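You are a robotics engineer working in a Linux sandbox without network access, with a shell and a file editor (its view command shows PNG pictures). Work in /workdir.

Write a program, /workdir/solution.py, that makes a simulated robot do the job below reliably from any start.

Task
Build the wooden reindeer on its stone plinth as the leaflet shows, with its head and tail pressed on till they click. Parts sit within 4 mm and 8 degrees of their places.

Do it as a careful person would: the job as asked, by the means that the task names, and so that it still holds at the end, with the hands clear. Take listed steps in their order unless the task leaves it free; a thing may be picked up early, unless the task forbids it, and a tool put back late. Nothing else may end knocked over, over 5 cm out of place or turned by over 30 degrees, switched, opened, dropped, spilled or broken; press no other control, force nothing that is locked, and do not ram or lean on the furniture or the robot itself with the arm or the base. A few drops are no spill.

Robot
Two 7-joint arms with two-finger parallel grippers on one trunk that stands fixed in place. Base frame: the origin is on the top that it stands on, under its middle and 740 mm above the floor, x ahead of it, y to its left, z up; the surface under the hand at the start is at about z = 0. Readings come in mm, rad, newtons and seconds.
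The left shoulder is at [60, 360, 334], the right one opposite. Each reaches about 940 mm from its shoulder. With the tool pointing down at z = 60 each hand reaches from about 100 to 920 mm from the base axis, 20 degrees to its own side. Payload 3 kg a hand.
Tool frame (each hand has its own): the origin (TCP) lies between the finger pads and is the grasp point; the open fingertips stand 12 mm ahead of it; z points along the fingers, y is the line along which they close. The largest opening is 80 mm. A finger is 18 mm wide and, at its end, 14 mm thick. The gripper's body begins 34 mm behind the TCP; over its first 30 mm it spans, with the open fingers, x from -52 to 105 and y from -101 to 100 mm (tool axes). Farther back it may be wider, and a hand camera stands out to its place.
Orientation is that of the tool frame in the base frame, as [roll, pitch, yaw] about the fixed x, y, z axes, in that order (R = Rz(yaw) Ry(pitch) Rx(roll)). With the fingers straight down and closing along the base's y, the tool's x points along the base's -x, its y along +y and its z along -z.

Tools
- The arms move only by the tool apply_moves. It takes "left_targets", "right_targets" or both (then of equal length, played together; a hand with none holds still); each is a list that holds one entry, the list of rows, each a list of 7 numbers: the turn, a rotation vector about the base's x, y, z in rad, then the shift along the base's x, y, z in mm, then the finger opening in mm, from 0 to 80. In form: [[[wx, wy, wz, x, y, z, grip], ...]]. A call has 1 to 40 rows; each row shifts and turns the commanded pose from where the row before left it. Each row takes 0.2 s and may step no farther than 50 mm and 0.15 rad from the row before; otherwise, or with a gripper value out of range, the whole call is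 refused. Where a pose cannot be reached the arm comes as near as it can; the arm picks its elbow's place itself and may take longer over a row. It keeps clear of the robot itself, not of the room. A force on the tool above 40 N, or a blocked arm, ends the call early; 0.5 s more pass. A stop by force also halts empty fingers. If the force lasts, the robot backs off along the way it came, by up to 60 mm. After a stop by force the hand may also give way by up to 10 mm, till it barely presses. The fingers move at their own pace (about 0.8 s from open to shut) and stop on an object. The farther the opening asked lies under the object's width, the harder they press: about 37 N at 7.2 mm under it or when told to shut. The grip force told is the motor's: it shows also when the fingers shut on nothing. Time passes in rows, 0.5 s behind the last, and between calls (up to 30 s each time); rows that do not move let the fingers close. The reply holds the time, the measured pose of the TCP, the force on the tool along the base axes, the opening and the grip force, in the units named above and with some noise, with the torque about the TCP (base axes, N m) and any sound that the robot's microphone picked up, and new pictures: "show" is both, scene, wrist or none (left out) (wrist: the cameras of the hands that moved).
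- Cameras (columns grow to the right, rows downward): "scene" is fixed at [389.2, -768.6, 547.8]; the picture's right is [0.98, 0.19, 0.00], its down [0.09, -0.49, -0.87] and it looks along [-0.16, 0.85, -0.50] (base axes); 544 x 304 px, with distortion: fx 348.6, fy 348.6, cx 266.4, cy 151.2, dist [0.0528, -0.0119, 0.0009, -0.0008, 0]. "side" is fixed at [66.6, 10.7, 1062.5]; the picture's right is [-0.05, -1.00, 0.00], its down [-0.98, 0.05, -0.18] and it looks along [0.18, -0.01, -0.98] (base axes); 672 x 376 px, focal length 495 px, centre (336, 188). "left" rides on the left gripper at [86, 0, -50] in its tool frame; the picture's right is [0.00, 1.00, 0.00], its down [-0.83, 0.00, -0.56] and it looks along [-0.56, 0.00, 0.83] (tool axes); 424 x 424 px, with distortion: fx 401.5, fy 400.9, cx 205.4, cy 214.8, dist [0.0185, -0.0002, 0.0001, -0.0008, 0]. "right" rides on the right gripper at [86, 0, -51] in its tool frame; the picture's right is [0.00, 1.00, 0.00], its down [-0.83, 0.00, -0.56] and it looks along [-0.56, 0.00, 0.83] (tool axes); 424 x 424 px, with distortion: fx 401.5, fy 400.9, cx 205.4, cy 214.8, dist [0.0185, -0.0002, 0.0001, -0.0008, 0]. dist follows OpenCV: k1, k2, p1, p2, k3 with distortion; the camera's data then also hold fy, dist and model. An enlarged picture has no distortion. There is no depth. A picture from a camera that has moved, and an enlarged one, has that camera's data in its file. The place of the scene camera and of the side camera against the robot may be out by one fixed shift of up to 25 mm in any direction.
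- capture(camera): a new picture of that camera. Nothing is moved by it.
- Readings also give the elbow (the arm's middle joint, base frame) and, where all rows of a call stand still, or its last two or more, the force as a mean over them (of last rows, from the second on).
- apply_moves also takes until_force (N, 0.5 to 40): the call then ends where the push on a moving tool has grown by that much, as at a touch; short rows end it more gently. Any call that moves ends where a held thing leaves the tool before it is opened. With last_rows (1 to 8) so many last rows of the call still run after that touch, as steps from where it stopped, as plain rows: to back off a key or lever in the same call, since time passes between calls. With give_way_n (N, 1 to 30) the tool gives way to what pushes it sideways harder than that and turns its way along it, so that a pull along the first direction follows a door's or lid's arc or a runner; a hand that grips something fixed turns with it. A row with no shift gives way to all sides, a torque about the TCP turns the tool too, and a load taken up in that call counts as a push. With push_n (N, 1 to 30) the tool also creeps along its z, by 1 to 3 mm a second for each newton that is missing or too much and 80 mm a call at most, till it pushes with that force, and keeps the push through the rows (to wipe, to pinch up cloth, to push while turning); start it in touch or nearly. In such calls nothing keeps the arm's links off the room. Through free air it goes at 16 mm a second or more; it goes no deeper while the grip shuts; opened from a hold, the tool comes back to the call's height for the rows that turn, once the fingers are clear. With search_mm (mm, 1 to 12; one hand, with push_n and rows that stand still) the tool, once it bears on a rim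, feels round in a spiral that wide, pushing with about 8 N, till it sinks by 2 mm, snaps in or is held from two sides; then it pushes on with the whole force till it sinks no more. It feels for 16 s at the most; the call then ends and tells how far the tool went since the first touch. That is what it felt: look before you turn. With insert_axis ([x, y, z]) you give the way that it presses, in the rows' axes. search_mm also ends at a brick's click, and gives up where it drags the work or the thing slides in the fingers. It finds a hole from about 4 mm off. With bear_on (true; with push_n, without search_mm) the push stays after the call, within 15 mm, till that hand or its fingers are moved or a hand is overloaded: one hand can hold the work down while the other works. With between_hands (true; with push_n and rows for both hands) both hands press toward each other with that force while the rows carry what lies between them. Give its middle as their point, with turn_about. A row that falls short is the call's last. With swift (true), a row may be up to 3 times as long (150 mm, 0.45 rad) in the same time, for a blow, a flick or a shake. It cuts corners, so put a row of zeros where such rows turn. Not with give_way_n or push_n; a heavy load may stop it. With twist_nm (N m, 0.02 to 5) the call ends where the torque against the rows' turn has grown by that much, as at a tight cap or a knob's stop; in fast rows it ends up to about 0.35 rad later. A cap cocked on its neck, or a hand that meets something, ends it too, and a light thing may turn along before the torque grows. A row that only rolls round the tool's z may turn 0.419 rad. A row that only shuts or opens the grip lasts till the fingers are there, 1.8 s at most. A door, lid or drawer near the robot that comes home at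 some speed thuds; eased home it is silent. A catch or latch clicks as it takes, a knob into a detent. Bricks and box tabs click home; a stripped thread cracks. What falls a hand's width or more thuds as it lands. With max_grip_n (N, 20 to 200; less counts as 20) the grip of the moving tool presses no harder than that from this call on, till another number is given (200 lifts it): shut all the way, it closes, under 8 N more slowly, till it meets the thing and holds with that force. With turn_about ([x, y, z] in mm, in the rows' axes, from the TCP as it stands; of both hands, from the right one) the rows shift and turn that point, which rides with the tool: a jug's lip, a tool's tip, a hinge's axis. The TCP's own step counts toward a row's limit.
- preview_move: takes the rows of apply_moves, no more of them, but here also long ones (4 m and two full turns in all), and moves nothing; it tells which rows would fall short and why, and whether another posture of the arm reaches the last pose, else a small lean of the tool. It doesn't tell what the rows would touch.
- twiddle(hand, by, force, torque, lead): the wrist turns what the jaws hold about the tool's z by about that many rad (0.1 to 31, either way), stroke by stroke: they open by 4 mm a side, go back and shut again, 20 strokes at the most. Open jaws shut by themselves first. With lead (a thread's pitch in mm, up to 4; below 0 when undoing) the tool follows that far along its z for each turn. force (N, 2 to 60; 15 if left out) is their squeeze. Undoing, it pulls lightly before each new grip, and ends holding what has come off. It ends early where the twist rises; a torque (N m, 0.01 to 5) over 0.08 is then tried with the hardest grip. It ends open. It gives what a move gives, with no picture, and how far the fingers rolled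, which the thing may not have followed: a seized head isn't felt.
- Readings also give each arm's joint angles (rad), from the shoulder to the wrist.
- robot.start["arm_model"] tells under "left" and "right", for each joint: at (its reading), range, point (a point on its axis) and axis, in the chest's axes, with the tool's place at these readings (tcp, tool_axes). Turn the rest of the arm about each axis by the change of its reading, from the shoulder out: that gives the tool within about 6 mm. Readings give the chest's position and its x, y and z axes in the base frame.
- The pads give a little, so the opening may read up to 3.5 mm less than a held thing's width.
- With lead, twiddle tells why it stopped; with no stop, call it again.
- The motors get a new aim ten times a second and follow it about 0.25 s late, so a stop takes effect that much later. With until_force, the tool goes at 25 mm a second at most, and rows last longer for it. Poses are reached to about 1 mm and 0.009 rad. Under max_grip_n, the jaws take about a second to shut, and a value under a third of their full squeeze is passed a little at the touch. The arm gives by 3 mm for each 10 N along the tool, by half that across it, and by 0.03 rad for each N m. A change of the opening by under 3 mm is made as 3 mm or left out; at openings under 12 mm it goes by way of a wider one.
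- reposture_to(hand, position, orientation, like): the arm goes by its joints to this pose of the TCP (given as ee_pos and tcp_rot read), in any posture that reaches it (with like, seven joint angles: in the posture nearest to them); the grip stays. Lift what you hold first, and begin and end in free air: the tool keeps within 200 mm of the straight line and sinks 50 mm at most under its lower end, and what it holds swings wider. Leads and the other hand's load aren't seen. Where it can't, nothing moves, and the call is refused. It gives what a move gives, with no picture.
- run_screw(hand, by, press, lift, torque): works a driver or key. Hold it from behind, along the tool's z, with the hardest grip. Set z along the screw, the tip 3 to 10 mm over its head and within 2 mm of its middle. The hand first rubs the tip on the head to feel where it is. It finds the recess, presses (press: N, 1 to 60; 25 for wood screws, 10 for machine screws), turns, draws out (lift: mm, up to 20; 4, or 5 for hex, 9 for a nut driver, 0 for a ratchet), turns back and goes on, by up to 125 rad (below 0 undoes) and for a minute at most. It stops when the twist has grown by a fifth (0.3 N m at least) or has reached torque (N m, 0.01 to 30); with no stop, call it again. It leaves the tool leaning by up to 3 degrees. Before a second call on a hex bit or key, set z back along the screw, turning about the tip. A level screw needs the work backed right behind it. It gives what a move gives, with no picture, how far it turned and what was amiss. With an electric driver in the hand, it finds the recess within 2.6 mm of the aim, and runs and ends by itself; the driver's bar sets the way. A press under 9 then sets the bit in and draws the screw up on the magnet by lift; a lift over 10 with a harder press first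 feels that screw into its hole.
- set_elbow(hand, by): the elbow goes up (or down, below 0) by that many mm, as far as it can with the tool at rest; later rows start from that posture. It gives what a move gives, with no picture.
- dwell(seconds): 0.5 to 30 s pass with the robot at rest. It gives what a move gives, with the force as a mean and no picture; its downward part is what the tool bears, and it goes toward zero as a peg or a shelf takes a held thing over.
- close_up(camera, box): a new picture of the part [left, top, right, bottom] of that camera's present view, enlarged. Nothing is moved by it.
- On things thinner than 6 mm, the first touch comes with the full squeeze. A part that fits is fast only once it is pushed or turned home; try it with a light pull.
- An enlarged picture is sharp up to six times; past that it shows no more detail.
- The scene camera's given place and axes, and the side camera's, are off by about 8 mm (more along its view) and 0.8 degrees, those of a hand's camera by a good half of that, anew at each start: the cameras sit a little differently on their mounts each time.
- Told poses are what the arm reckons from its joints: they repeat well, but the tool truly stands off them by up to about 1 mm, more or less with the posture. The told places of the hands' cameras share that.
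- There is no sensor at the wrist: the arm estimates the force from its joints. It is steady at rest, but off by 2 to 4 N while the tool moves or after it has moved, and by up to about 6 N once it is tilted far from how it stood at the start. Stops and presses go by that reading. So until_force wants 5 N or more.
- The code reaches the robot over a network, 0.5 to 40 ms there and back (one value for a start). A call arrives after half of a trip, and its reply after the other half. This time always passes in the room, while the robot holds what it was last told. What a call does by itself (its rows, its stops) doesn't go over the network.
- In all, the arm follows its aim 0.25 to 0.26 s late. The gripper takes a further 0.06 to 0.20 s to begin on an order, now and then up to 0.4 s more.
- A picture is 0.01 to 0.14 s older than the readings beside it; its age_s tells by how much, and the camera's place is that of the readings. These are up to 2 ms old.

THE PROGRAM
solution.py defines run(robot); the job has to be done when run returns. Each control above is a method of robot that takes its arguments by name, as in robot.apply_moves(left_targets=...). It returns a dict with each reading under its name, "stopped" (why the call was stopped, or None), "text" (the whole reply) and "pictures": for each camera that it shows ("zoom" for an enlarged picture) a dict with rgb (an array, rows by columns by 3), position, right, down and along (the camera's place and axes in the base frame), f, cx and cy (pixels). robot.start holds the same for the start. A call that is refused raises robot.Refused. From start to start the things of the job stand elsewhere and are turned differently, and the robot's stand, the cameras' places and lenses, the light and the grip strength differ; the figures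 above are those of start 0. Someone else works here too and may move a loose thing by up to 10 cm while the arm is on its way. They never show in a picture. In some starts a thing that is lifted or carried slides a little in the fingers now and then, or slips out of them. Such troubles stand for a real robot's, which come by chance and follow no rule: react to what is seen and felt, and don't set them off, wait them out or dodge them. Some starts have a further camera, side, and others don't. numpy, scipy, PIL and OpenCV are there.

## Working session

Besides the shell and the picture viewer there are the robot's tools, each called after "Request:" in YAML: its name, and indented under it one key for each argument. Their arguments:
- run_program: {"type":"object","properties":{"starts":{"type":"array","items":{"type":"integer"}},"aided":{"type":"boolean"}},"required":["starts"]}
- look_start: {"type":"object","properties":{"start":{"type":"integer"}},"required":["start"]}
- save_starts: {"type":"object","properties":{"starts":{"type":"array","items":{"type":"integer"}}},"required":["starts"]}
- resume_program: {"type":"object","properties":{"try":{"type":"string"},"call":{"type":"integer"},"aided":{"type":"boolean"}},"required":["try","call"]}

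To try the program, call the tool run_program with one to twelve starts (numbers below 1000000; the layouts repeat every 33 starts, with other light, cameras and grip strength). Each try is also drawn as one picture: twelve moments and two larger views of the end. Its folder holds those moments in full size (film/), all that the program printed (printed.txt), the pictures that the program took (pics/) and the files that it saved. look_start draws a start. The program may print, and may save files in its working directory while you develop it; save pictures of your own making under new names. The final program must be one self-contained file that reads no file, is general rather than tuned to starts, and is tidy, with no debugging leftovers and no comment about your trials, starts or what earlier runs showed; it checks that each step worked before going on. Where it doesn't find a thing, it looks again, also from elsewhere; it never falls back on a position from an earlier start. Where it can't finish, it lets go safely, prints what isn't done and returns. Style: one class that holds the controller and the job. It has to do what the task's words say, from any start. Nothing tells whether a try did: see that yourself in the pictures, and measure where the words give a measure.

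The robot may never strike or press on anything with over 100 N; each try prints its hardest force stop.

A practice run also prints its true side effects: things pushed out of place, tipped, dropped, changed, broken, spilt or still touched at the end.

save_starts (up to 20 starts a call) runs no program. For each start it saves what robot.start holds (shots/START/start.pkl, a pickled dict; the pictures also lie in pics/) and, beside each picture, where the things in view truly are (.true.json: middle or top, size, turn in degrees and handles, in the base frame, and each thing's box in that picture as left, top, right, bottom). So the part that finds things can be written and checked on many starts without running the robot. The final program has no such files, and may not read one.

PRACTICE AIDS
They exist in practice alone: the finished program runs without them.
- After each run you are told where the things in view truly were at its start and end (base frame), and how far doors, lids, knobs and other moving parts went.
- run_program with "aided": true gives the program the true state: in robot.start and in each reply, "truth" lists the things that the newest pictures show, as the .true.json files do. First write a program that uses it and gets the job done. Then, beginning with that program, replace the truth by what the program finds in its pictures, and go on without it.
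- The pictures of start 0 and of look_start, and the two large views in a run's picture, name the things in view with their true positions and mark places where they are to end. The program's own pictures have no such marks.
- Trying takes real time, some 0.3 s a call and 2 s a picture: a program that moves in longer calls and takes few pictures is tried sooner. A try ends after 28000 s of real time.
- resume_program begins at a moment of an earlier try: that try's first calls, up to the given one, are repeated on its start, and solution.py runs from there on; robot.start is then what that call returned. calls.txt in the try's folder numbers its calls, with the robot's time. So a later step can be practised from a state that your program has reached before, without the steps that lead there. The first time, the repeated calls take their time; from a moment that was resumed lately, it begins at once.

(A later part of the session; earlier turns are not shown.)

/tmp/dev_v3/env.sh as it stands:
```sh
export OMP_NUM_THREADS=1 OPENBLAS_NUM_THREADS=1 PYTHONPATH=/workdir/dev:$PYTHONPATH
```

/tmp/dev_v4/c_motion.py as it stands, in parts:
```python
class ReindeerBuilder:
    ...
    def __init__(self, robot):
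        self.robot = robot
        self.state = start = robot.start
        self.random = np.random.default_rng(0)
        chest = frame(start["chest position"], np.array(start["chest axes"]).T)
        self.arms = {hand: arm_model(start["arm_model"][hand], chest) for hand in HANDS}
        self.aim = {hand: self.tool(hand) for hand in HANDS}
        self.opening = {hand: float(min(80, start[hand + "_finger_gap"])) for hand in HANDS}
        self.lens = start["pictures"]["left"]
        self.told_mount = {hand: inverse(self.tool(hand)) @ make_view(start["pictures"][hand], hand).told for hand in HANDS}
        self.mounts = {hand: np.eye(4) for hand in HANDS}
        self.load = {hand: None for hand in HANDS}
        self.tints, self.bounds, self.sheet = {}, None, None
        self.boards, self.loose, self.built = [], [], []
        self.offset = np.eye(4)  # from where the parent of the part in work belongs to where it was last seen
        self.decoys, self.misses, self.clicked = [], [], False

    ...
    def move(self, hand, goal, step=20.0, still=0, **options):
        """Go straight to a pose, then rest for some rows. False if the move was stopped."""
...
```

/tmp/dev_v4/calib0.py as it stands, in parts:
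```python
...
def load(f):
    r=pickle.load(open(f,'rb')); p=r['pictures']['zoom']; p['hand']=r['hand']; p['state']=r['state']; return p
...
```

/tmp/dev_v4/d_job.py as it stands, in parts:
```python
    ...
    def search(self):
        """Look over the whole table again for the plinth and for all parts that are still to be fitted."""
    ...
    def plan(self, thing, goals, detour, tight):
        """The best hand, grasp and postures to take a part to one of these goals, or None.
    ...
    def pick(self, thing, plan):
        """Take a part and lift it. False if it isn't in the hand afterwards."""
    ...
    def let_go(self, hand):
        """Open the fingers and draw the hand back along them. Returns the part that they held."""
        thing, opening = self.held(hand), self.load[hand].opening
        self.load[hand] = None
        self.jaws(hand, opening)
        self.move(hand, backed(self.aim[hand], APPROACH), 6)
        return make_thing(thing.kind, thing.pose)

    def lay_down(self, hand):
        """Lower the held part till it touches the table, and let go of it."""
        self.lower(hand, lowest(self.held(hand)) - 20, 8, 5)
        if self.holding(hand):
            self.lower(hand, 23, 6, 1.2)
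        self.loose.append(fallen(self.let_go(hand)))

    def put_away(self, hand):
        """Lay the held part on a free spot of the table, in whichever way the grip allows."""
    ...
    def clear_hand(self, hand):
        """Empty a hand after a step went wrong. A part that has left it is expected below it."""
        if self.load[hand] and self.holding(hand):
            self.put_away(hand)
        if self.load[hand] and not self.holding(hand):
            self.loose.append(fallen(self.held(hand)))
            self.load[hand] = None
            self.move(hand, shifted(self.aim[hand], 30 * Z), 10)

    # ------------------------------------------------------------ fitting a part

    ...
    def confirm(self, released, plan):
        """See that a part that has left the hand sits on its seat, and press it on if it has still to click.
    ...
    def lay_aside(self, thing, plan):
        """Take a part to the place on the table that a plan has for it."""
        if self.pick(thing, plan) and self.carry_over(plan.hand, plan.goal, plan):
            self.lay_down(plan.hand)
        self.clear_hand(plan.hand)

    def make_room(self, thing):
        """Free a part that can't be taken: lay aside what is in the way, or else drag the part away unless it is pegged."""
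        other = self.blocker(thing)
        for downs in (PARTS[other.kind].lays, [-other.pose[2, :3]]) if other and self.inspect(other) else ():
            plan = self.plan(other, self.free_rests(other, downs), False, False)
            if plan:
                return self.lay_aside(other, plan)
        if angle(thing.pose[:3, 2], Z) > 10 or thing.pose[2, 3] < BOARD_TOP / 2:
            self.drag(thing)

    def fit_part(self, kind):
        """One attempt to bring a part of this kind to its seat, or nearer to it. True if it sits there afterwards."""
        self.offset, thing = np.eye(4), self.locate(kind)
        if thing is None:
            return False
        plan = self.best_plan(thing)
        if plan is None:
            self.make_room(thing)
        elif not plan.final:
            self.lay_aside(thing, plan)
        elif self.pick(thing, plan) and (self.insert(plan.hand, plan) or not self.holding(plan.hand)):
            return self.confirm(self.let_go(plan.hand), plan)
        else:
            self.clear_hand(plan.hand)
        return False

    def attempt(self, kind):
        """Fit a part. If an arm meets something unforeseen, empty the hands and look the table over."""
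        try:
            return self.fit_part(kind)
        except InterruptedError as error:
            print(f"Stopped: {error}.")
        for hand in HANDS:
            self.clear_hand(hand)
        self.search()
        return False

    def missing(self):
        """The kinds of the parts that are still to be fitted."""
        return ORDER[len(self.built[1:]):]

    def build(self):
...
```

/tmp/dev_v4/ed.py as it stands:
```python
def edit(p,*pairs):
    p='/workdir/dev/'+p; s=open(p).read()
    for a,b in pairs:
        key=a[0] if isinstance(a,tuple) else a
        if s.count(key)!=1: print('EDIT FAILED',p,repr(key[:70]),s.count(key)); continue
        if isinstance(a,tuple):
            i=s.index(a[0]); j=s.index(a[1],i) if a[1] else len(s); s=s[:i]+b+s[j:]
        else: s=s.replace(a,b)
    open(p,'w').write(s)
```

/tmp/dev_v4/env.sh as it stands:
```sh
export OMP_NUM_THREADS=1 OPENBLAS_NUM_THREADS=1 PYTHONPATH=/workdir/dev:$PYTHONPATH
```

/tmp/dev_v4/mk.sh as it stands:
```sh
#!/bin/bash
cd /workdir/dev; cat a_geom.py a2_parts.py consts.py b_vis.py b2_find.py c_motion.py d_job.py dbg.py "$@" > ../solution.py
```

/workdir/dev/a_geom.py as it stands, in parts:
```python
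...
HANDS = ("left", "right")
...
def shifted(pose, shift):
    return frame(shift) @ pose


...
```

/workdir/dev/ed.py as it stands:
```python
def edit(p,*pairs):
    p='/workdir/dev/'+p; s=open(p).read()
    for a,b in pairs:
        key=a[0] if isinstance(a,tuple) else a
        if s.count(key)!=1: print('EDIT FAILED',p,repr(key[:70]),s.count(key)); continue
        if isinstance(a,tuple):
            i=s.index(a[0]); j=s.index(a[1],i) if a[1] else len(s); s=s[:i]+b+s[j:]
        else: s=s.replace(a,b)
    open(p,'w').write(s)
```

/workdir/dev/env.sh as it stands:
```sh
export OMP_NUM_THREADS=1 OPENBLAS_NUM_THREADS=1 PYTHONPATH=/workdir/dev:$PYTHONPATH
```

```bash
cd /workdir/dev; . ./env.sh; python3 - <<'E'
from ed import edit
edit('d_job.py',
(('''    def attempt(self, kind):''','''    def missing(self):'''),'''    def attempt(self, kind):
        """Empty the hands and fit a part. If an arm has met something unforeseen, look the table over first."""
        try:
            if not all([self.clear_hand(hand) for hand in HANDS]):
                return False
            if self.bumped:
                self.search()
                self.bumped = False
            return self.fit_part(kind)
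        except InterruptedError as error:
            print(f"Stopped: {error}.")
            self.bumped = True
            return False

'''),
('''            return self.confirm(self.let_go(plan.hand), plan)
        else:
            self.clear_hand(plan.hand)
''','''            return self.confirm(self.let_go(plan.hand), plan)
'''),
('''            self.lay_down(plan.hand)
        self.clear_hand(plan.hand)
''','''            self.lay_down(plan.hand)
'''),
('''        if plan:
            if self.pick(thing, plan):
                self.put_away(plan.hand)
            return self.clear_hand(plan.hand)
''','''        if plan:
            return self.pick(thing, plan) and self.put_away(plan.hand)
'''),
('''"""Empty a hand after a step went wrong. A part that has left it is expected below it."""''','''"""Empty a hand after a step went wrong; False if it can't. A part that has left it is expected below it."""'''),
('''            self.move(hand, shifted(self.aim[hand], 30 * Z), 10)
''','''            self.move(hand, shifted(self.aim[hand], 30 * Z), 10)
        return self.load[hand] is None
'''))
edit('c_motion.py',("self.decoys, self.misses, self.clicked = [], [], False","self.decoys, self.misses = [], []  # finds that were not there, and tool poses that didn't work\n        self.clicked = self.bumped = False"))
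E
grep -n "def make_room" -A16 d_job.py; grep -n "def fit_part" -A16 d_job.py; cd ..; ./dev/mk.sh; python3 -c "import solution"; cp -r dev /tmp/dev_v5
```

```text
654:    def make_room(self, thing):
655-        """Help a part that can't be taken to its seat: pinch it and lay it elsewhere, clear its way, or drag it clear."""
656-        plan = None if pegged(thing) else self.pinch_plan(thing)
657-        if plan:
658-            return self.pick(thing, plan) and self.put_away(plan.hand)
659-        other = self.blocker(thing)
660-        for downs in (PARTS[other.kind].lays, [-other.pose[2, :3]]) if other and self.inspect(other) else ():
661-            plan = self.plan(other, self.free_rests(other, downs), False, False)
662-            if plan:
663-                return self.lay_aside(other, plan)
664-        if not pegged(thing):
665-            self.drag(thing)
666-
667-    def fit_part(self, kind):
668-        """One attempt to bring a part of this kind to its seat, or nearer to it. True if it sits there afterwards."""
669-        self.offset, thing = np.eye(4), self.locate(kind)
670-        if thing is None:
667:    def fit_part(self, kind):
668-        """One attempt to bring a part of this kind to its seat, or nearer to it. True if it sits there afterwards."""
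669-        self.offset, thing = np.eye(4), self.locate(kind)
670-        if thing is None:
671-            return False
672-        plan = self.best_plan(thing)
673-        if plan is None:
674-            self.make_room(thing)
675-        elif not plan.final:
676-            self.lay_aside(thing, plan)
677-        elif self.pick(thing, plan) and (self.insert(plan.hand, plan) or not self.holding(plan.hand)):
678-            return self.confirm(self.let_go(plan.hand), plan)
679-        return False
680-
681-    def attempt(self, kind):
682-        """Empty the hands and fit a part. If an arm has met something unforeseen, look the table over first."""
683-        try:
```

Request:
run_program:
  starts: [201,203,216,229,228,200]

```text
start 201: the program ran to its end; ended at 780 s after 477 calls; force stops 0; side effects: none; picture: runs/019_start201/film.png
truly, at the start (base frame, mm): stone plinth middle [384.0, -73.0, 11.0], turned -3.0 degrees; leg pair middle [265.0, 144.0, 53.0], turned -90.0 degrees; leg pair middle [146.0, 243.0, 8.0], turned -5.0 degrees; reindeer body middle [412.0, 178.0, 60.0], turned -54.0 degrees; red collar middle [225.0, -180.0, 6.0], turned 24.0 degrees; antler middle [349.0, -263.0, 44.0], turned -87.0 degrees; antler middle [352.0, -323.0, 44.0], turned -87.0 degrees; reindeer head middle [254.0, -354.0, 34.0], turned -87.0 degrees; white tail middle [441.0, -193.0, 8.0], turned -31.0 degrees; reindeer leaflet middle [619.0, 204.0, 133.0], turned -91.0 degrees; second reindeer parts board middle [339.0, -349.0, 13.0], turned -87.0 degrees; first reindeer parts board middle [350.0, 230.0, 9.0], turned -90.0 degrees
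truly, at the end (base frame, mm): stone plinth middle [384.0, -73.0, 11.0], turned -3.0 degrees; leg pair middle [345.0, -72.0, 57.0], turned 177.0 degrees; leg pair middle [425.0, -75.0, 57.0], turned -3.0 degrees; reindeer body middle [385.0, -73.0, 134.0], turned 178.0 degrees; red collar middle [343.0, -73.0, 138.0], turned 21.0 degrees; antler middle [346.0, -44.0, 222.0], turned -3.0 degrees; antler middle [343.0, -100.0, 222.0], turned 177.0 degrees; reindeer head middle [326.0, -71.0, 180.0], turned 177.0 degrees; white tail middle [433.0, -75.0, 140.0], turned -51.0 degrees

start 203: the program ran to its end; ended at 2655 s after 1393 calls; force stops 1, the hardest at 49 N; side effects: none; picture: runs/019_start203/film.png
truly, at the start (base frame, mm): stone plinth middle [320.0, 72.0, 11.0], turned 110.0 degrees; leg pair middle [138.0, 234.0, 8.0], turned 146.0 degrees; leg pair middle [259.0, 363.0, 53.0], turned -90.0 degrees; reindeer body middle [435.0, 352.0, 60.0], turned -164.0 degrees; red collar middle [128.0, -129.0, 16.0], turned 170.0 degrees; antler middle [297.0, -132.0, 44.0], turned -81.0 degrees; antler middle [306.0, -191.0, 44.0], turned -81.0 degrees; reindeer head middle [213.0, -234.0, 34.0], turned -81.0 degrees; white tail middle [370.0, -386.0, 8.0], turned -3.0 degrees; reindeer leaflet middle [625.0, 349.0, 133.0], turned -90.0 degrees; second reindeer parts board middle [296.0, -218.0, 13.0], turned -81.0 degrees; first reindeer parts board middle [344.0, 378.0, 9.0], turned -90.0 degrees
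truly, at the end (base frame, mm): stone plinth middle [320.0, 72.0, 11.0], turned 110.0 degrees; leg pair middle [334.0, 32.0, 57.0], turned -70.0 degrees; leg pair middle [307.0, 110.0, 57.0], turned -70.0 degrees; reindeer body middle [325.0, 62.0, 140.0], turned -72.0 degrees; red collar middle [338.0, 20.0, 138.0], turned -177.0 degrees; antler middle [316.0, 0.0, 222.0], turned 108.0 degrees; antler middle [369.0, 17.0, 222.0], turned -72.0 degrees; reindeer head middle [345.0, -1.0, 177.0], turned -72.0 degrees; white tail middle [529.0, -427.0, 9.0], turned 146.0 degrees
Stopped: the right arm met something on its way.
ENDED BY  line 2212, in run
    try: b.build()
         ~~~~~~~^^
  File "solution.py", line 2060, in build
    raise RuntimeError(f"the {kind} could not be fitted")
RuntimeError: the tail could not be fitted

start 216: the program ran to its end; ended at 705 s after 310 calls; force stops 0; side effects: none; picture: runs/019_start216/film.png
truly, at the start (base frame, mm): stone plinth middle [514.0, -19.0, 11.0], turned -180.0 degrees; leg pair middle [272.0, 249.0, 53.0], turned -89.0 degrees; leg pair middle [88.0, 220.0, 8.0], turned 81.0 degrees; reindeer body middle [387.0, 219.0, 60.0], turned 167.0 degrees; red collar middle [165.0, -269.0, 6.0], turned -171.0 degrees; antler middle [358.0, -172.0, 44.0], turned -81.0 degrees; antler middle [368.0, -231.0, 44.0], turned -81.0 degrees; reindeer head middle [273.0, -272.0, 34.0], turned -81.0 degrees; white tail middle [359.0, -303.0, 26.0], turned -81.0 degrees; second reindeer parts board middle [357.0, -258.0, 13.0], turned -81.0 degrees; reindeer leaflet middle [615.0, 275.0, 133.0], turned -90.0 degrees; first reindeer parts board middle [355.0, 336.0, 9.0], turned -89.0 degrees
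truly, at the end (base frame, mm): stone plinth middle [514.0, -19.0, 11.0], turned -180.0 degrees; leg pair middle [462.0, 96.0, 8.0], turned -78.0 degrees; leg pair middle [554.0, -19.0, 57.0], turned 1.0 degrees; reindeer body middle [438.0, 208.0, 60.0], turned 178.0 degrees; red collar middle [165.0, -269.0, 6.0], turned -171.0 degrees; antler middle [358.0, -172.0, 44.0], turned -81.0 degrees; antler middle [368.0, -231.0, 44.0], turned -81.0 degrees; reindeer head middle [273.0, -272.0, 34.0], turned -81.0 degrees; white tail middle [359.0, -303.0, 26.0], turned -81.0 degrees
ENDED BY , line 2212, in run
    try: b.build()
         ~~~~~~~^^
  File "solution.py", line 2060, in build
    raise RuntimeError(f"the {kind} could not be fitted")
RuntimeError: the leg could not be fitted

start 229: the program ran to its end; ended at 723 s after 459 calls; force stops 0; side effects: none; picture: runs/019_start229/film.png
truly, at the start (base frame, mm): stone plinth middle [319.0, 80.0, 11.0], turned 34.0 degrees; leg pair middle [203.0, 213.0, 8.0], turned -131.0 degrees; leg pair middle [262.0, 402.0, 53.0], turned -96.0 degrees; reindeer body middle [349.0, 398.0, 60.0], turned -73.0 degrees; red collar middle [182.0, -92.0, 17.0], turned -152.0 degrees; antler middle [295.0, -140.0, 44.0], turned -84.0 degrees; antler middle [301.0, -200.0, 44.0], turned -84.0 degrees; reindeer head middle [205.0, -236.0, 34.0], turned -84.0 degrees; white tail middle [353.0, -388.0, 8.0], turned 169.0 degrees; reindeer leaflet middle [619.0, 318.0, 133.0], turned -90.0 degrees; second reindeer parts board middle [289.0, -226.0, 13.0], turned -84.0 degrees; first reindeer parts board middle [348.0, 409.0, 9.0], turned -96.0 degrees
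truly, at the end (base frame, mm): stone plinth middle [319.0, 80.0, 11.0], turned 34.0 degrees; leg pair middle [352.0, 103.0, 57.0], turned 34.0 degrees; leg pair middle [285.0, 58.0, 57.0], turned -146.0 degrees; reindeer body middle [319.0, 80.0, 134.0], turned 34.0 degrees; red collar middle [355.0, 103.0, 138.0], turned -22.0 degrees; antler middle [337.0, 126.0, 222.0], turned 34.0 degrees; antler middle [368.0, 79.0, 222.0], turned -146.0 degrees; reindeer head middle [368.0, 113.0, 180.0], turned 34.0 degrees; white tail middle [279.0, 53.0, 140.0], turned -87.0 degrees; second reindeer parts board middle [289.0, -226.0, 13.0], turned -84.0 degrees; first reindeer parts board middle [348.0, 409.0, 9.0], turned -96.0 degrees

start 228: the program ran to its end; ended at 870 s after 508 calls; force stops 0; side effects: none; picture: runs/019_start228/film.png
truly, at the start (base frame, mm): stone plinth middle [349.0, 88.0, 11.0], turned 161.0 degrees; leg pair middle [241.0, 271.0, 53.0], turned -89.0 degrees; leg pair middle [240.0, 341.0, 53.0], turned -89.0 degrees; reindeer body middle [418.0, 304.0, 60.0], turned 109.0 degrees; red collar middle [190.0, -259.0, 16.0], turned -158.0 degrees; antler middle [356.0, -178.0, 44.0], turned -90.0 degrees; antler middle [357.0, -238.0, 44.0], turned -90.0 degrees; reindeer head middle [258.0, -265.0, 34.0], turned -90.0 degrees; white tail middle [321.0, -93.0, 8.0], turned 156.0 degrees; reindeer leaflet middle [591.0, 283.0, 133.0], turned -91.0 degrees; first reindeer parts board middle [324.0, 357.0, 9.0], turned -89.0 degrees; second reindeer parts board middle [343.0, -263.0, 13.0], turned -90.0 degrees
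truly, at the end (base frame, mm): stone plinth middle [349.0, 88.0, 11.0], turned 161.0 degrees; leg pair middle [386.0, 75.0, 57.0], turned 161.0 degrees; leg pair middle [311.0, 102.0, 57.0], turned 160.0 degrees; reindeer body middle [349.0, 89.0, 134.0], turned -20.0 degrees; red collar middle [389.0, 75.0, 138.0], turned -140.0 degrees; antler middle [378.0, 49.0, 223.0], turned 161.0 degrees; antler middle [396.0, 101.0, 223.0], turned -19.0 degrees; reindeer head middle [405.0, 69.0, 181.0], turned -19.0 degrees; white tail middle [304.0, 105.0, 140.0], turned 87.0 degrees

start 200: the program ran to its end; ended at 856 s after 495 calls; force stops 0; side effects: none; picture: runs/019_start200/film.png
truly, at the start (base frame, mm): stone plinth middle [371.0, -29.0, 11.0], turned -127.0 degrees; leg pair middle [261.0, 187.0, 53.0], turned -90.0 degrees; leg pair middle [133.0, 164.0, 8.0], turned -54.0 degrees; reindeer body middle [322.0, 305.0, 60.0], turned -17.0 degrees; red collar middle [141.0, -233.0, 17.0], turned 52.0 degrees; antler middle [304.0, -235.0, 44.0], turned -93.0 degrees; antler middle [301.0, -295.0, 44.0], turned -93.0 degrees; reindeer head middle [201.0, -317.0, 34.0], turned -93.0 degrees; white tail middle [339.0, -489.0, 8.0], turned -17.0 degrees; reindeer leaflet middle [621.0, 233.0, 133.0], turned -91.0 degrees; second reindeer parts board middle [286.0, -319.0, 13.0], turned -93.0 degrees
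truly, at the end (base frame, mm): stone plinth middle [371.0, -29.0, 11.0], turned -127.0 degrees; leg pair middle [348.0, -61.0, 57.0], turned -127.0 degrees; leg pair middle [396.0, 4.0, 57.0], turned -127.0 degrees; reindeer body middle [372.0, -29.0, 134.0], turned -127.0 degrees; red collar middle [347.0, -64.0, 138.0], turned -24.0 degrees; antler middle [325.0, -45.0, 222.0], turned 54.0 degrees; antler middle [370.0, -78.0, 223.0], turned -126.0 degrees; reindeer head middle [337.0, -76.0, 180.0], turned -126.0 degrees; white tail middle [401.0, 10.0, 140.0], turned 69.0 degrees; first reindeer parts board middle [346.0, 273.0, 9.0], turned -90.0 degrees; reindeer leaflet middle [621.0, 233.0, 133.0], turned -91.0 degrees
```

```bash
cd /workdir; . dev/env.sh; (python3 dev/replay.py 019_start216 > /tmp/r216.txt 2>&1 &); (python3 dev/replay.py 019_start203 > /tmp/r203.txt 2>&1 &); cut -c1-250 runs/019_start216/trace.txt | grep -v "^ (" | head -130
```

```text
49 calibrate: True [514.  -19.2  22.2] yaw 0.7 tilt 0.0 agree [0.86 0.76 0.69 0.76 0.89 0.7  0.75 0.83] mounts [array([-0.19,  0.63, -0.35, -3.31, -3.76, -2.31]), array([0.7 , 0.17, 0.06, 0.88, 1.61, 5.52])] 
49 survey: [514.  -19.2  22.2] yaw 0.7 tilt 0.0 boards ['[ 357.5 -259.7   18.6] yaw 98.9 tilt 0.0', '[354.5 335.5  18.6] yaw 91.3 tilt 0.1']
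      leg [272. 248.  52.] tilt 1 sc 0.69
      body [387. 219.  61.] tilt 1 sc 0.74
      head [ 273. -273.   32.] tilt 1 sc 0.73
      tail [ 359. -303.   28.] tilt 3 sc 0.80
      antler [ 367. -231.   44.] tilt 3 sc 0.65
      antler [ 358. -172.   43.] tilt 4 sc 0.66
      collar [ 164. -269.    4.] tilt 15 sc 0.75
      leg [ 88. 219.  11.] tilt 88 sc 0.75 (24s)
54 inspect: True left leg mid [ 88.2 219.7   7.8] [ 82.9 185.1   7. ] yaw 76.4 tilt 88.7 agree [0.76] 
54 best_plan: DETOUR right cost 10.7 w 43 hold [-9.2  0.  19.5] slant 16 15 goal [ 550. -515.    8.] yaw 90.0 tilt 90.0 q [ 1.05  0.68  0.35  2.14 -1.27  0.19  1.11] [-0.39  0.54  0.08  2.25  0.46  0.48 -2.3 ] (7s)
66 pick: True gap 40.5 force [-3.4  1.2 -1.8] shift [-0.19 -1.21  0.56] agree [0.82] 
     STOP 67 reposture_to stopped (right hand): the held thing left the tool; the commanded pose is now the measured one
     NOTE 67 [('heard', 'thud'), ('stopped (right hand)', 'the held thing left the tool; the commanded pose is now the measured one')]
67 travel: FAILED right [-0.37  0.38  0.05  2.29  0.42  0.59 -2.25] 
67 carry_over: FAILED 
67 fit_part: leg FALSE (9s)
82 inspect: True left leg mid [408.6  34.2  23.8] [393.7  63.2  11. ] yaw -35.4 tilt 68.5 agree [0.79] (11s)
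82 inspect: True left leg mid [408.6  34.2  23.8] [393.7  63.2  11. ] yaw -35.4 tilt 68.5 agree [0.79] (24s)
82 best_plan: right cost 5.0 w 44 hold [-6.8  0.  51.9] slant 13 60 goal [554.  -18.7  22.2] yaw 0.7 tilt 0.0 q [ 0.54  0.5   0.23  2.41 -0.09  0.04 -1.3 ] [ 0.62  0.53  0.1   2.19 -2.2   0.79 -0.42] 
96 pick: True gap 43.0 force [-0.4 -0.1 -1.2] shift [ 0.82 -1.01  0.84] agree [0.80] 
106 measure: True agree [0.87] n 2 inhand [-0.2 -3.9 -0.   3.5 -0.4  0.3] off [ 0.3  3.8  0.1 -7.3  1.1 39. ] base [-0.  -0.1 -0.  -0.5 -0.1  0.4] 
112 measure: True agree [0.90] n 3 inhand [-0.2 -3.9  0.1  3.4 -0.5  0.5] off [ 0.1  0.1 -0.4  0.2  1.5 23. ] base [ 0.2 -0.2  0.3 -0.5 -1.   0.3] (3s)
116 measure: True agree [0.87] n 2 inhand [-0.  -4.4  0.   3.5 -0.5  0.6] off [-0.5  0.3 -0.2  0.  -0.8 14.9] base [ 0.5 -0.3  0.2 -1.  -0.3  1.1] 
121 align: h 1.2 off [ 0.   0.3 -0.1 -0.1  0.4 15.2] 
122 lower: True [19  7  1] F [-2.3 -0.8  1.3] gap 42.8 off [-0.2  0.1 -0.2  0.6  0.6 -0.7] 
126 seen_on_seat: seen agree [0.85] n 2 off [-0.8  0.7 -0.3  0.   0.4 -1. ] 
126 fit_part: DONE leg mid [554.  -18.7  57.2] rel [40.  0. -0.] yaw -0.3 tilt 0.0 t=220
143 inspect: False left leg mid [487.3 211.3  23.1] [454.3 221.8  28.1] yaw -108.5 tilt 98.3 agree [0.00] (12s)
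143 inspect: False left leg mid [487.3 211.3  23.1] [454.3 221.8  28.1] yaw -108.5 tilt 98.3 agree [0.00] (23s)
161 search: [514.  -19.2  22.2] yaw 0.7 tilt 0.0 boards ['[ 357.3 -259.    18.6] yaw 98.8 tilt 0.0', '[355.5 332.8  18.5] yaw 91.1 tilt 0.1']
      tail [ 359. -303.   29.] tilt 0 sc 0.89
      leg [327. 226.  51.] tilt 1 sc 0.69
      head [ 272. -272.   32.] tilt 1 sc 0.77
      body [439. 208.  62.] tilt 1 sc 0.75
      antler [ 366. -231.   45.] tilt 2 sc 0.70
      collar [ 158. -269.   -5.] tilt 3 sc 0.75
      antler [ 357. -171.   37.] tilt 3 sc 0.68 (25s)
161 fit_part: leg FALSE (48s)
165 inspect: True left leg mid [326.5 227.   55.2] [326.7 227.   20.2] yaw 100.5 tilt 0.3 agree [0.74] 
165 best_plan: right cost 0.7 w 16 hold [-0.  0. 61.] slant 0 0 goal [474.  -19.7  22.2] yaw 0.7 tilt 0.0 q [ 0.92  0.65  0.23  1.83 -0.23  0.68 -2.03] [ 0.51  0.4   0.17  2.27 -0.14  0.48 -0.8 ] 
     STOP 178 apply_moves stopped in row 5 (right hand): the held thing left the tool; the commanded pose is now the measured one
178 pick: False gap 0.0 force [ 0.2 -0.5  0.3] shift [ 0.75  0.39 -0.19] agree [0.77] 
178 fit_part: leg FALSE (4s)
185 inspect: True left leg mid [326.9 226.9  55.2] [327.  227.   20.2] yaw 101.0 tilt 0.2 agree [0.72] 
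185 best_plan: right cost 0.7 w 16 hold [-0.  0. 61.] slant 0 0 goal [474.  -19.7  22.2] yaw -179.3 tilt 0.0 q [ 0.93  0.65  0.23  1.84 -0.22  0.68 -2.05] [ 0.52  0.4   0.15  2.27 -0.13  0.48 -0.81] 
197 pick: True gap 15.0 force [-0.7 -1.4  0.4] shift [ 0.3   0.97 -0.25] agree [0.76] 
     STOP 199 reposture_to stopped (right hand): the held thing left the tool; the commanded pose is now the measured one
     NOTE 199 [('heard', 'thud'), ('stopped (right hand)', 'the held thing left the tool; the commanded pose is now the measured one')]
199 travel: FAILED right [ 0.47  0.14  0.22  2.25 -0.05  0.75 -0.86] 
199 carry_over: FAILED 
201 fit_part: leg FALSE (4s)
215 inspect: True left leg mid [461.3  96.3   7.8] [468.8  62.1   7.3] yaw 100.3 tilt 89.1 agree [0.76] 
215 inspect: True left leg mid [461.3  96.3   7.8] [468.8  62.1   7.3] yaw 100.3 tilt 89.1 agree [0.76] (14s)
215 best_plan: None (11s)
215 pinch_plan: None 
215 blocker: None 
218 touch: None  
218 drag: DRAG 
218 fit_part: leg FALSE (28s)
223 inspect: True left leg mid [461.6  95.8   7.7] [469.1  61.7   7. ] yaw 98.3 tilt 88.7 agree [0.77] 
223 best_plan: None (9s)
223 pinch_plan: None 
223 blocker: None 
227 touch: None  
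227 drag: DRAG 
227 fit_part: leg FALSE (13s)
232 inspect: True left leg mid [461.5  95.8   7.7] [469.1  61.6   7. ] yaw 96.3 tilt 88.7 agree [0.77] 
232 best_plan: None (11s)
232 pinch_plan: None 
232 blocker: None 
236 touch: None  
236 drag: DRAG 
236 fit_part: leg FALSE (16s)
242 inspect: True left leg mid [461.5  95.7   7.7] [469.   61.5   6.9] yaw 95.8 tilt 88.7 agree [0.77] 
242 best_plan: None (11s)
242 pinch_plan: None 
242 blocker: None 
246 touch: None  
246 drag: DRAG 
246 fit_part: leg FALSE (16s)
251 inspect: True left leg mid [461.5  95.9   7.7] [469.1  61.7   7. ] yaw 98.2 tilt 88.8 agree [0.76] 
251 best_plan: None (11s)
251 pinch_plan: None 
251 blocker: None 
255 touch: None  
255 drag: DRAG 
255 fit_part: leg FALSE (16s)
260 inspect: True left leg mid [461.5  95.8   7.7] [469.   61.6   6.9] yaw 97.4 tilt 88.7 agree [0.77] 
260 best_plan: None (12s)
260 pinch_plan: None 
260 blocker: None 
264 touch: None  
264 drag: DRAG 
264 fit_part: leg FALSE (16s)
269 inspect: True left leg mid [461.4  95.8   7.7] [468.9  61.6   6.9] yaw 97.3 tilt 88.7 agree [0.77] 
269 best_plan: None (14s)
269 pinch_plan: None 
269 blocker: None 
273 touch: None  
273 drag: DRAG 
273 fit_part: leg FALSE (18s)
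279 inspect: True left leg mid [461.6  95.7   7.7] [469.2  61.6   6.9] yaw 99.0 tilt 88.7 agree [0.77] 
279 best_plan: None (11s)
279 pinch_plan: None 
279 blocker: None 
283 touch: None  
283 drag: DRAG 
283 fit_part: leg FALSE (16s)
288 inspect: True left leg mid [461.5  95.8   7.7] [469.   61.7   6.9] yaw 99.2 tilt 88.7 agree [0.77] 
288 best_plan: None (12s)
288 pinch_plan: None 
288 blocker: None 
292 touch: None  
292 drag: DRAG 
292 fit_part: leg FALSE (17s)
297 inspect: True left leg mid [461.6  95.9   7.7] [469.1  61.8   7. ] yaw 94.6 tilt 88.8 agree [0.77] 
297 best_plan: None (11s)
297 pinch_plan: None 
297 blocker: None 
301 touch: None  
301 drag: DRAG 
301 fit_part: leg FALSE (16s)
306 inspect: True left leg mid [461.4  95.7   7.7] [469.   61.6   6.9] yaw 96.8 tilt 88.7 agree [0.78] 
306 best_plan: None (11s)
306 pinch_plan: None 
306 blocker: None 
310 touch: None  
310 drag: DRAG 
```

```bash
cd /workdir; grep -v "^ (" runs/019_start203/trace.txt | grep -n "fit_part\|STOP\|NOTE\|search\|PUT\|DRAG\|THUMB" | cut -c1-170 | head -90
```

```text
20:88 fit_part: DONE leg mid [332.4  34.8  57. ] rel [-40.   0.   0.] yaw 0.3 tilt 0.0 t=148
30:140 fit_part: DONE leg mid [305.7 110.2  57. ] rel [40.  0. -0.] yaw 0.1 tilt 0.0 t=221
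40:190 fit_part: DONE body mid [319.   72.6 133.5] rel [ 0.  0. 70.] yaw -180.0 tilt 0.0 t=296
50:236 fit_part: DONE collar mid [333.3  32.  138.1] rel [43. -0. 46.] yaw 0.5 tilt 0.0 t=377
59:     NOTE 285 [('heard', 'snap')]
62:290 fit_part: DONE head mid [338.8  16.5 180.3] rel [43. -0. 72.] yaw 0.1 tilt 0.0 t=450
72:335 fit_part: DONE antler mid [357.4  42.8 222.8] rel [-2.   8.5 32. ] yaw -0.2 tilt 0.0 t=522
82:381 fit_part: DONE antler mid [307.7  25.1 222.7] rel [-2.  -8.5 32. ] yaw -179.9 tilt 0.0 t=598
83:     STOP 384 reposture_to stopped (right hand): the force on the tool passed its limit at 49 N (the readings are from after the stop); the commanded pose is now the m
84:     NOTE 384 [('stopped (right hand)', 'the force on the tool passed its limit at 49 N (the readings are from after the stop); the commanded pose is now the measured 
85:404 search: [319.1  72.5  22. ] yaw 109.5 tilt 0.1 boards ['[342.9 377.4  18.3] yaw 89.8 tilt 0.0', '[ 295.5 -218.    18.5] yaw 99.4 tilt 0.1']
145:475 fit_part: tail FALSE (87s)
155:483 put_away: PUT AWAY (4s)
224:555 fit_part: tail FALSE (83s)
228:565 put_away: PUT AWAY 
293:     NOTE 650 [('the right tool went since the first touch', [0.4, 1.6, -0.2])]
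295:650 fit_part: tail FALSE (95s)
299:661 put_away: PUT AWAY 
332:722 fit_part: tail FALSE (47s)
339:734 put_away: PUT AWAY (3s)
367:798 fit_part: tail FALSE (45s)
371:808 put_away: PUT AWAY 
389:880 fit_part: tail FALSE (29s)
393:888 put_away: PUT AWAY 
421:962 fit_part: tail FALSE (41s)
425:972 put_away: PUT AWAY 
454:1049 fit_part: tail FALSE (44s)
462:1062 put_away: PUT AWAY (4s)
469:1087 fit_part: tail FALSE (25s)
517:1153 fit_part: tail FALSE (70s)
521:1162 put_away: PUT AWAY 
560:     NOTE 1221 [('the right tool went since the first touch', [1.9, 0.5, 0.0])]
571:1233 fit_part: tail FALSE (63s)
575:1242 put_away: PUT AWAY 
631:1307 fit_part: tail FALSE (85s)
635:1317 put_away: PUT AWAY 
664:1379 fit_part: tail FALSE (43s)
668:1391 put_away: PUT AWAY 
```

View /workdir/runs/019_start216/d223_inspect_leg.jpg

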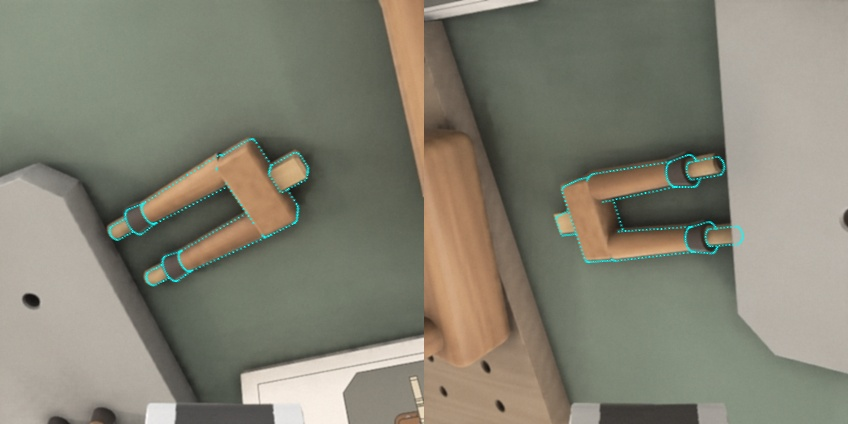

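```bash
cd /workdir; grep -v "^ (" runs/019_start203/trace.txt | sed -n 73,104p | cut -c1-330; cat /tmp/t6.py; cat /tmp/r216.txt /tmp/r203.txt
```

```text
342 inspect: True right antler mid [ 295.9 -131.9   43.1] [ 276.9 -135.    17.4] yaw -80.7 tilt 3.1 agree [0.66] (11s)
342 best_plan: right cost 1.0 w 6.0 hold [-0.  17.8 41.9] slant 18 15 goal [324.6  31.1 196. ] yaw 109.7 tilt 0.1 q [ 0.47  0.15  0.25  2.75  0.25  0.52 -2.82] [ 0.67 -0.21  0.36  2.63 -0.19  0.51  0.84] 
355 pick: True gap 5.9 force [-0.6 -1.3 -1.1] shift [ 0.38 -0.65 -0.12] agree [0.60] 
364 measure: True agree [0.58] n 2 inhand [ 0.4 -0.1  0.3 -0.9 -2.3 -1. ] off [ 0.6 -0.1 -0.3 -3.7 -0.8 39. ] base [-0.5 -0.2  0.1  0.8  0.5  0.3] 
370 measure: True agree [0.60] n 3 inhand [ 0.1 -0.1  0.1 -0.6 -1.8 -0.6] off [-0.2 -0.   0.1  0.  -0.3 20.5] base [-0.4  0.   0.2  1.1  0.2 -0.2] (3s)
373 measure: True agree [0.65] n 2 inhand [ 0.3 -0.2  0.1 -0.6 -2.2 -0.8] off [-0.4 -0.4  0.1 -0.   0.  14.6] base [-0.2  0.2  0.3  1.2 -0.1 -0.1] 
376 align: h 1.2 off [ 0.   0.1  0.1  0.3 -0.  13.1] 
377 lower: True [17  7  1] F [1.9 1.1 0.3] gap 5.9 off [ 0.1 -0.1  0.1  0.   0.5  0.2] 
381 seen_on_seat: seen agree [0.57] n 2 off [ 1.2 -2.8 -0.2 -0.5 -0.1  0.4] 
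381 fit_part: DONE antler mid [307.7  25.1 222.7] rel [-2.  -8.5 32. ] yaw -179.9 tilt 0.0 t=598
     STOP 384 reposture_to stopped (right hand): the force on the tool passed its limit at 49 N (the readings are from after the stop); the commanded pose is now the measured one
     NOTE 384 [('stopped (right hand)', 'the force on the tool passed its limit at 49 N (the readings are from after the stop); the commanded pose is now the measured one')]
404 search: [319.1  72.5  22. ] yaw 109.5 tilt 0.1 boards ['[342.9 377.4  18.3] yaw 89.8 tilt 0.0', '[ 295.5 -218.    18.5] yaw 99.4 tilt 0.1']
      tail [ 370. -387.    9.] tilt 90 sc 0.90 (7s)
409 inspect: True right tail mid [ 369.7 -385.9    8.5] [ 361.8 -385.5    8.9] yaw 138.3 tilt 93.2 agree [0.85] 
409 best_plan: right cost 4.2 w 17 hold [ 7.6  0.  14.9] slant 48 45 goal [302.9 117.8 132. ] yaw 79.5 tilt 0.1 q [-0.05  0.52 -0.02  2.34 -0.01  1.12 -0.02] [ 1.02  0.71  0.18  1.52 -0.25  1.71 -3.25] (8s)
420 pick: True gap 15.1 force [-3.1 -2.2  0.8] shift [0.12 0.29 0.66] agree [0.80] 
424 route: LOW left FAILED 
424 travel: FAILED left [ 0.14 -0.49  2.2   2.9  -0.71  1.37  0.39] (3s)
424 route: LOW left FAILED 
424 travel: FAILED left [ 2.56 -0.62 -0.52  2.92 -0.76  1.72  1.46] (3s)
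424 route: LOW left FAILED 
424 travel: FAILED left [ 1.72 -0.35  0.77  2.82 -0.27  1.57  1.46] 
424 route: LOW left FAILED 
424 travel: FAILED left [-2.57 -0.05 -0.88  2.92 -0.92  1.69 -1.49] 
424 route: LOW left FAILED 
424 travel: FAILED left [ 1.26 -0.37  1.25  2.73 -0.28  1.75  0.71] 
430 measure: True agree [0.79] n 2 inhand [-0.2 -0.3 -0.  -0.2 -0.2 -0.1] off [-2.3  0.4 -1.8 -2.7  4.6 34.4] base [ 1.9 -0.1  1.9  3.  -5.1  4.5] 
433 route: LOW left FAILED 
433 travel: FAILED left [ 0.89 -0.79  1.52  2.88 -0.17  1.38  0.36] 
433 route: LOW left FAILED 
433 travel: FAILED left [ 2.37 -0.58 -0.33  2.92 -0.72  1.66  1.37] (4s)
import pickle,numpy as np,sys
np.set_printoptions(suppress=True,precision=2,linewidth=200)
log=pickle.load(open('/workdir/runs/%s/log.pkl'%sys.argv[1],'rb'))
for i in range(int(sys.argv[2]),int(sys.argv[3])):
    n,k,r=log[i]
    if n=='apply_moves':
        h='left' if 'left_targets' in k else 'right'; rows=np.array(k[h+'_targets'][0])
        print(i,h,len(rows),rows[:,:6].sum(0)*[57.3,57.3,57.3,1,1,1],{a:b for a,b in k.items() if 'targets' not in a},r[h+'_ee_pos'],r[h+'_tcp_rot'],r[h+'_contact_force'],r['stopped'])
    else: print(i,n)
```

```bash
cd /workdir; . dev/env.sh; cat > /tmp/t10.py <<'E'
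import pickle,numpy as np,sys
np.set_printoptions(suppress=True,precision=2,linewidth=200)
log=pickle.load(open('/workdir/runs/%s/log.pkl'%sys.argv[1],'rb'))
for i in range(int(sys.argv[2]),int(sys.argv[3])):
    n,k,r=log[i]
    if n=='reposture_to':
        h=k['hand']; print(i,h,'goal',np.array(k['position']),np.array(k['orientation']),np.array(k['like']),'\n    got',r[h+'_ee_pos'],r[h+'_tcp_rot'],r[h+'_joint angles'],r[h+'_contact_force'],r['time_s'],r[h+'_finger_gap'])
    elif n=='apply_moves':
        h='left' if 'left_targets' in k else 'right'; print(i,h,'move',r[h+'_ee_pos'],r[h+'_tcp_rot'],r[h+'_joint angles'],r['time_s'],r[h+'_finger_gap'])
    else: print(i,n)
print(log[384][2]['text'])
E
python3 /tmp/t10.py 019_start203 377 388; ls runs/019_start203/film
```

```text
377 right move [311.3, 25.7, 237.3] [3.14, 0.255, -2.791] [0.628, -0.208, 0.4, 2.623, -0.157, 0.515, 0.805] 595.1 5.9
378 right move [311.3, 25.7, 237.3] [3.14, 0.255, -2.791] [0.628, -0.208, 0.4, 2.623, -0.157, 0.515, 0.805] 596.0 14.0
379 right move [300.7, 21.6, 280.5] [3.14, 0.255, -2.791] [0.674, -0.328, 0.375, 2.608, -0.072, 0.642, 0.744] 598.1 14.0
380 close_up
381 close_up
382 left goal [505.59 182.31 420.46] [-2.91  0.15  1.3 ] [ 0.22 -0.11  0.09  1.94  0.16  1.55 -1.58] 
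    got [505.5, 183.1, 420.4] [-2.904, 0.152, 1.302] [0.347, -0.11, -0.035, 1.937, 0.155, 1.548, -1.567] [2.2, 0.8, -0.7] 601.5 14.0
383 left goal [461.77 360.17 570.99] [ 3.14  0.24 -3.14] [ 0.  -0.6  0.   2.1  0.   1.4  0. ] 
    got [461.7, 360.3, 570.8] [3.136, 0.241, 3.141] [-0.007, -0.6, 0.007, 2.1, 0.0, 1.4, -0.002] [2.4, -1.4, -0.4] 604.3 14.0
384 right goal [ 381.61 -331.05  151.85] [-2.69 -0.31  2.95] [ 0.23 -0.07 -0.01  2.66 -0.34  1.04  0.59] 
    got [334.4, -16.2, 275.3] [-3.101, 0.201, -2.847] [0.62, -0.326, 0.319, 2.606, -0.077, 0.709, 0.695] [1.2, -0.2, 7.2] 605.5 13.7
385 right goal [300.92  22.02 279.91] [ 3.14  0.25 -2.79] [ 0.67 -0.33  0.38  2.61 -0.07  0.64  0.74] 
    got [300.7, 21.4, 280.0] [3.14, 0.253, -2.792] [0.667, -0.328, 0.382, 2.609, -0.065, 0.642, 0.742] [2.2, 0.0, -1.8] 606.4 14.0
386 left goal [334.75 441.77 390.16] [-3.14 -0.86  3.14] [-0.13 -0.27 -0.04  2.23 -0.15  2.03 -0.17] 
    got [334.5, 441.8, 390.0] [3.141, -0.852, -3.138] [-0.126, -0.278, -0.047, 2.236, -0.148, 2.025, -0.166] [1.8, 2.5, 0.6] 608.1 14.0
387 close_up
time_s: 605.5
left_ee_pos: [462.0, 360.0, 570.8]
left_tcp_rot: [3.136, 0.241, 3.14]
left_contact_force: [0.9, -0.3, 0.0]
left_wrist_torque: [0.08, 0.42, -0.03]
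left_finger_gap: 14.0
left_grip_force: 0.1
left_joint angles: [-0.007, -0.599, 0.007, 2.1, 0.0, 1.401, -0.003]
left_elbow: [-49.9, 358.9, 642.1]
right_ee_pos: [334.4, -16.2, 275.3]
right_tcp_rot: [-3.101, 0.201, -2.847]
right_contact_force: [1.2, -0.2, 7.2]
right_wrist_torque: [-0.03, 0.28, -0.03]
right_finger_gap: 13.7
right_grip_force: 0.0
right_joint angles: [0.62, -0.326, 0.319, 2.606, -0.077, 0.709, 0.695]
right_elbow: [23.0, -355.1, 657.8]
chest position: [0.1, 0.0, 334.0]
chest axes: [[1.0, 0.0, 0.0001], [0.0, 1.0, 0.0], [-0.0001, 0.0, 1.0]]
head pan, tilt: [-0.049, 1.15]
stops so far: 1, the hardest at 49 N
stopped (right hand): the force on the tool passed its limit at 49 N (the readings are from after the stop); the commanded pose is now the measured one
00_0s.png
01_48s.png
02_120s.png
03_244s.png
04_385s.png
05_606s.png
06_854s.png
07_1056s.png
08_1307s.png
09_1788s.png
10_2220s.png
11_2655s.png
```

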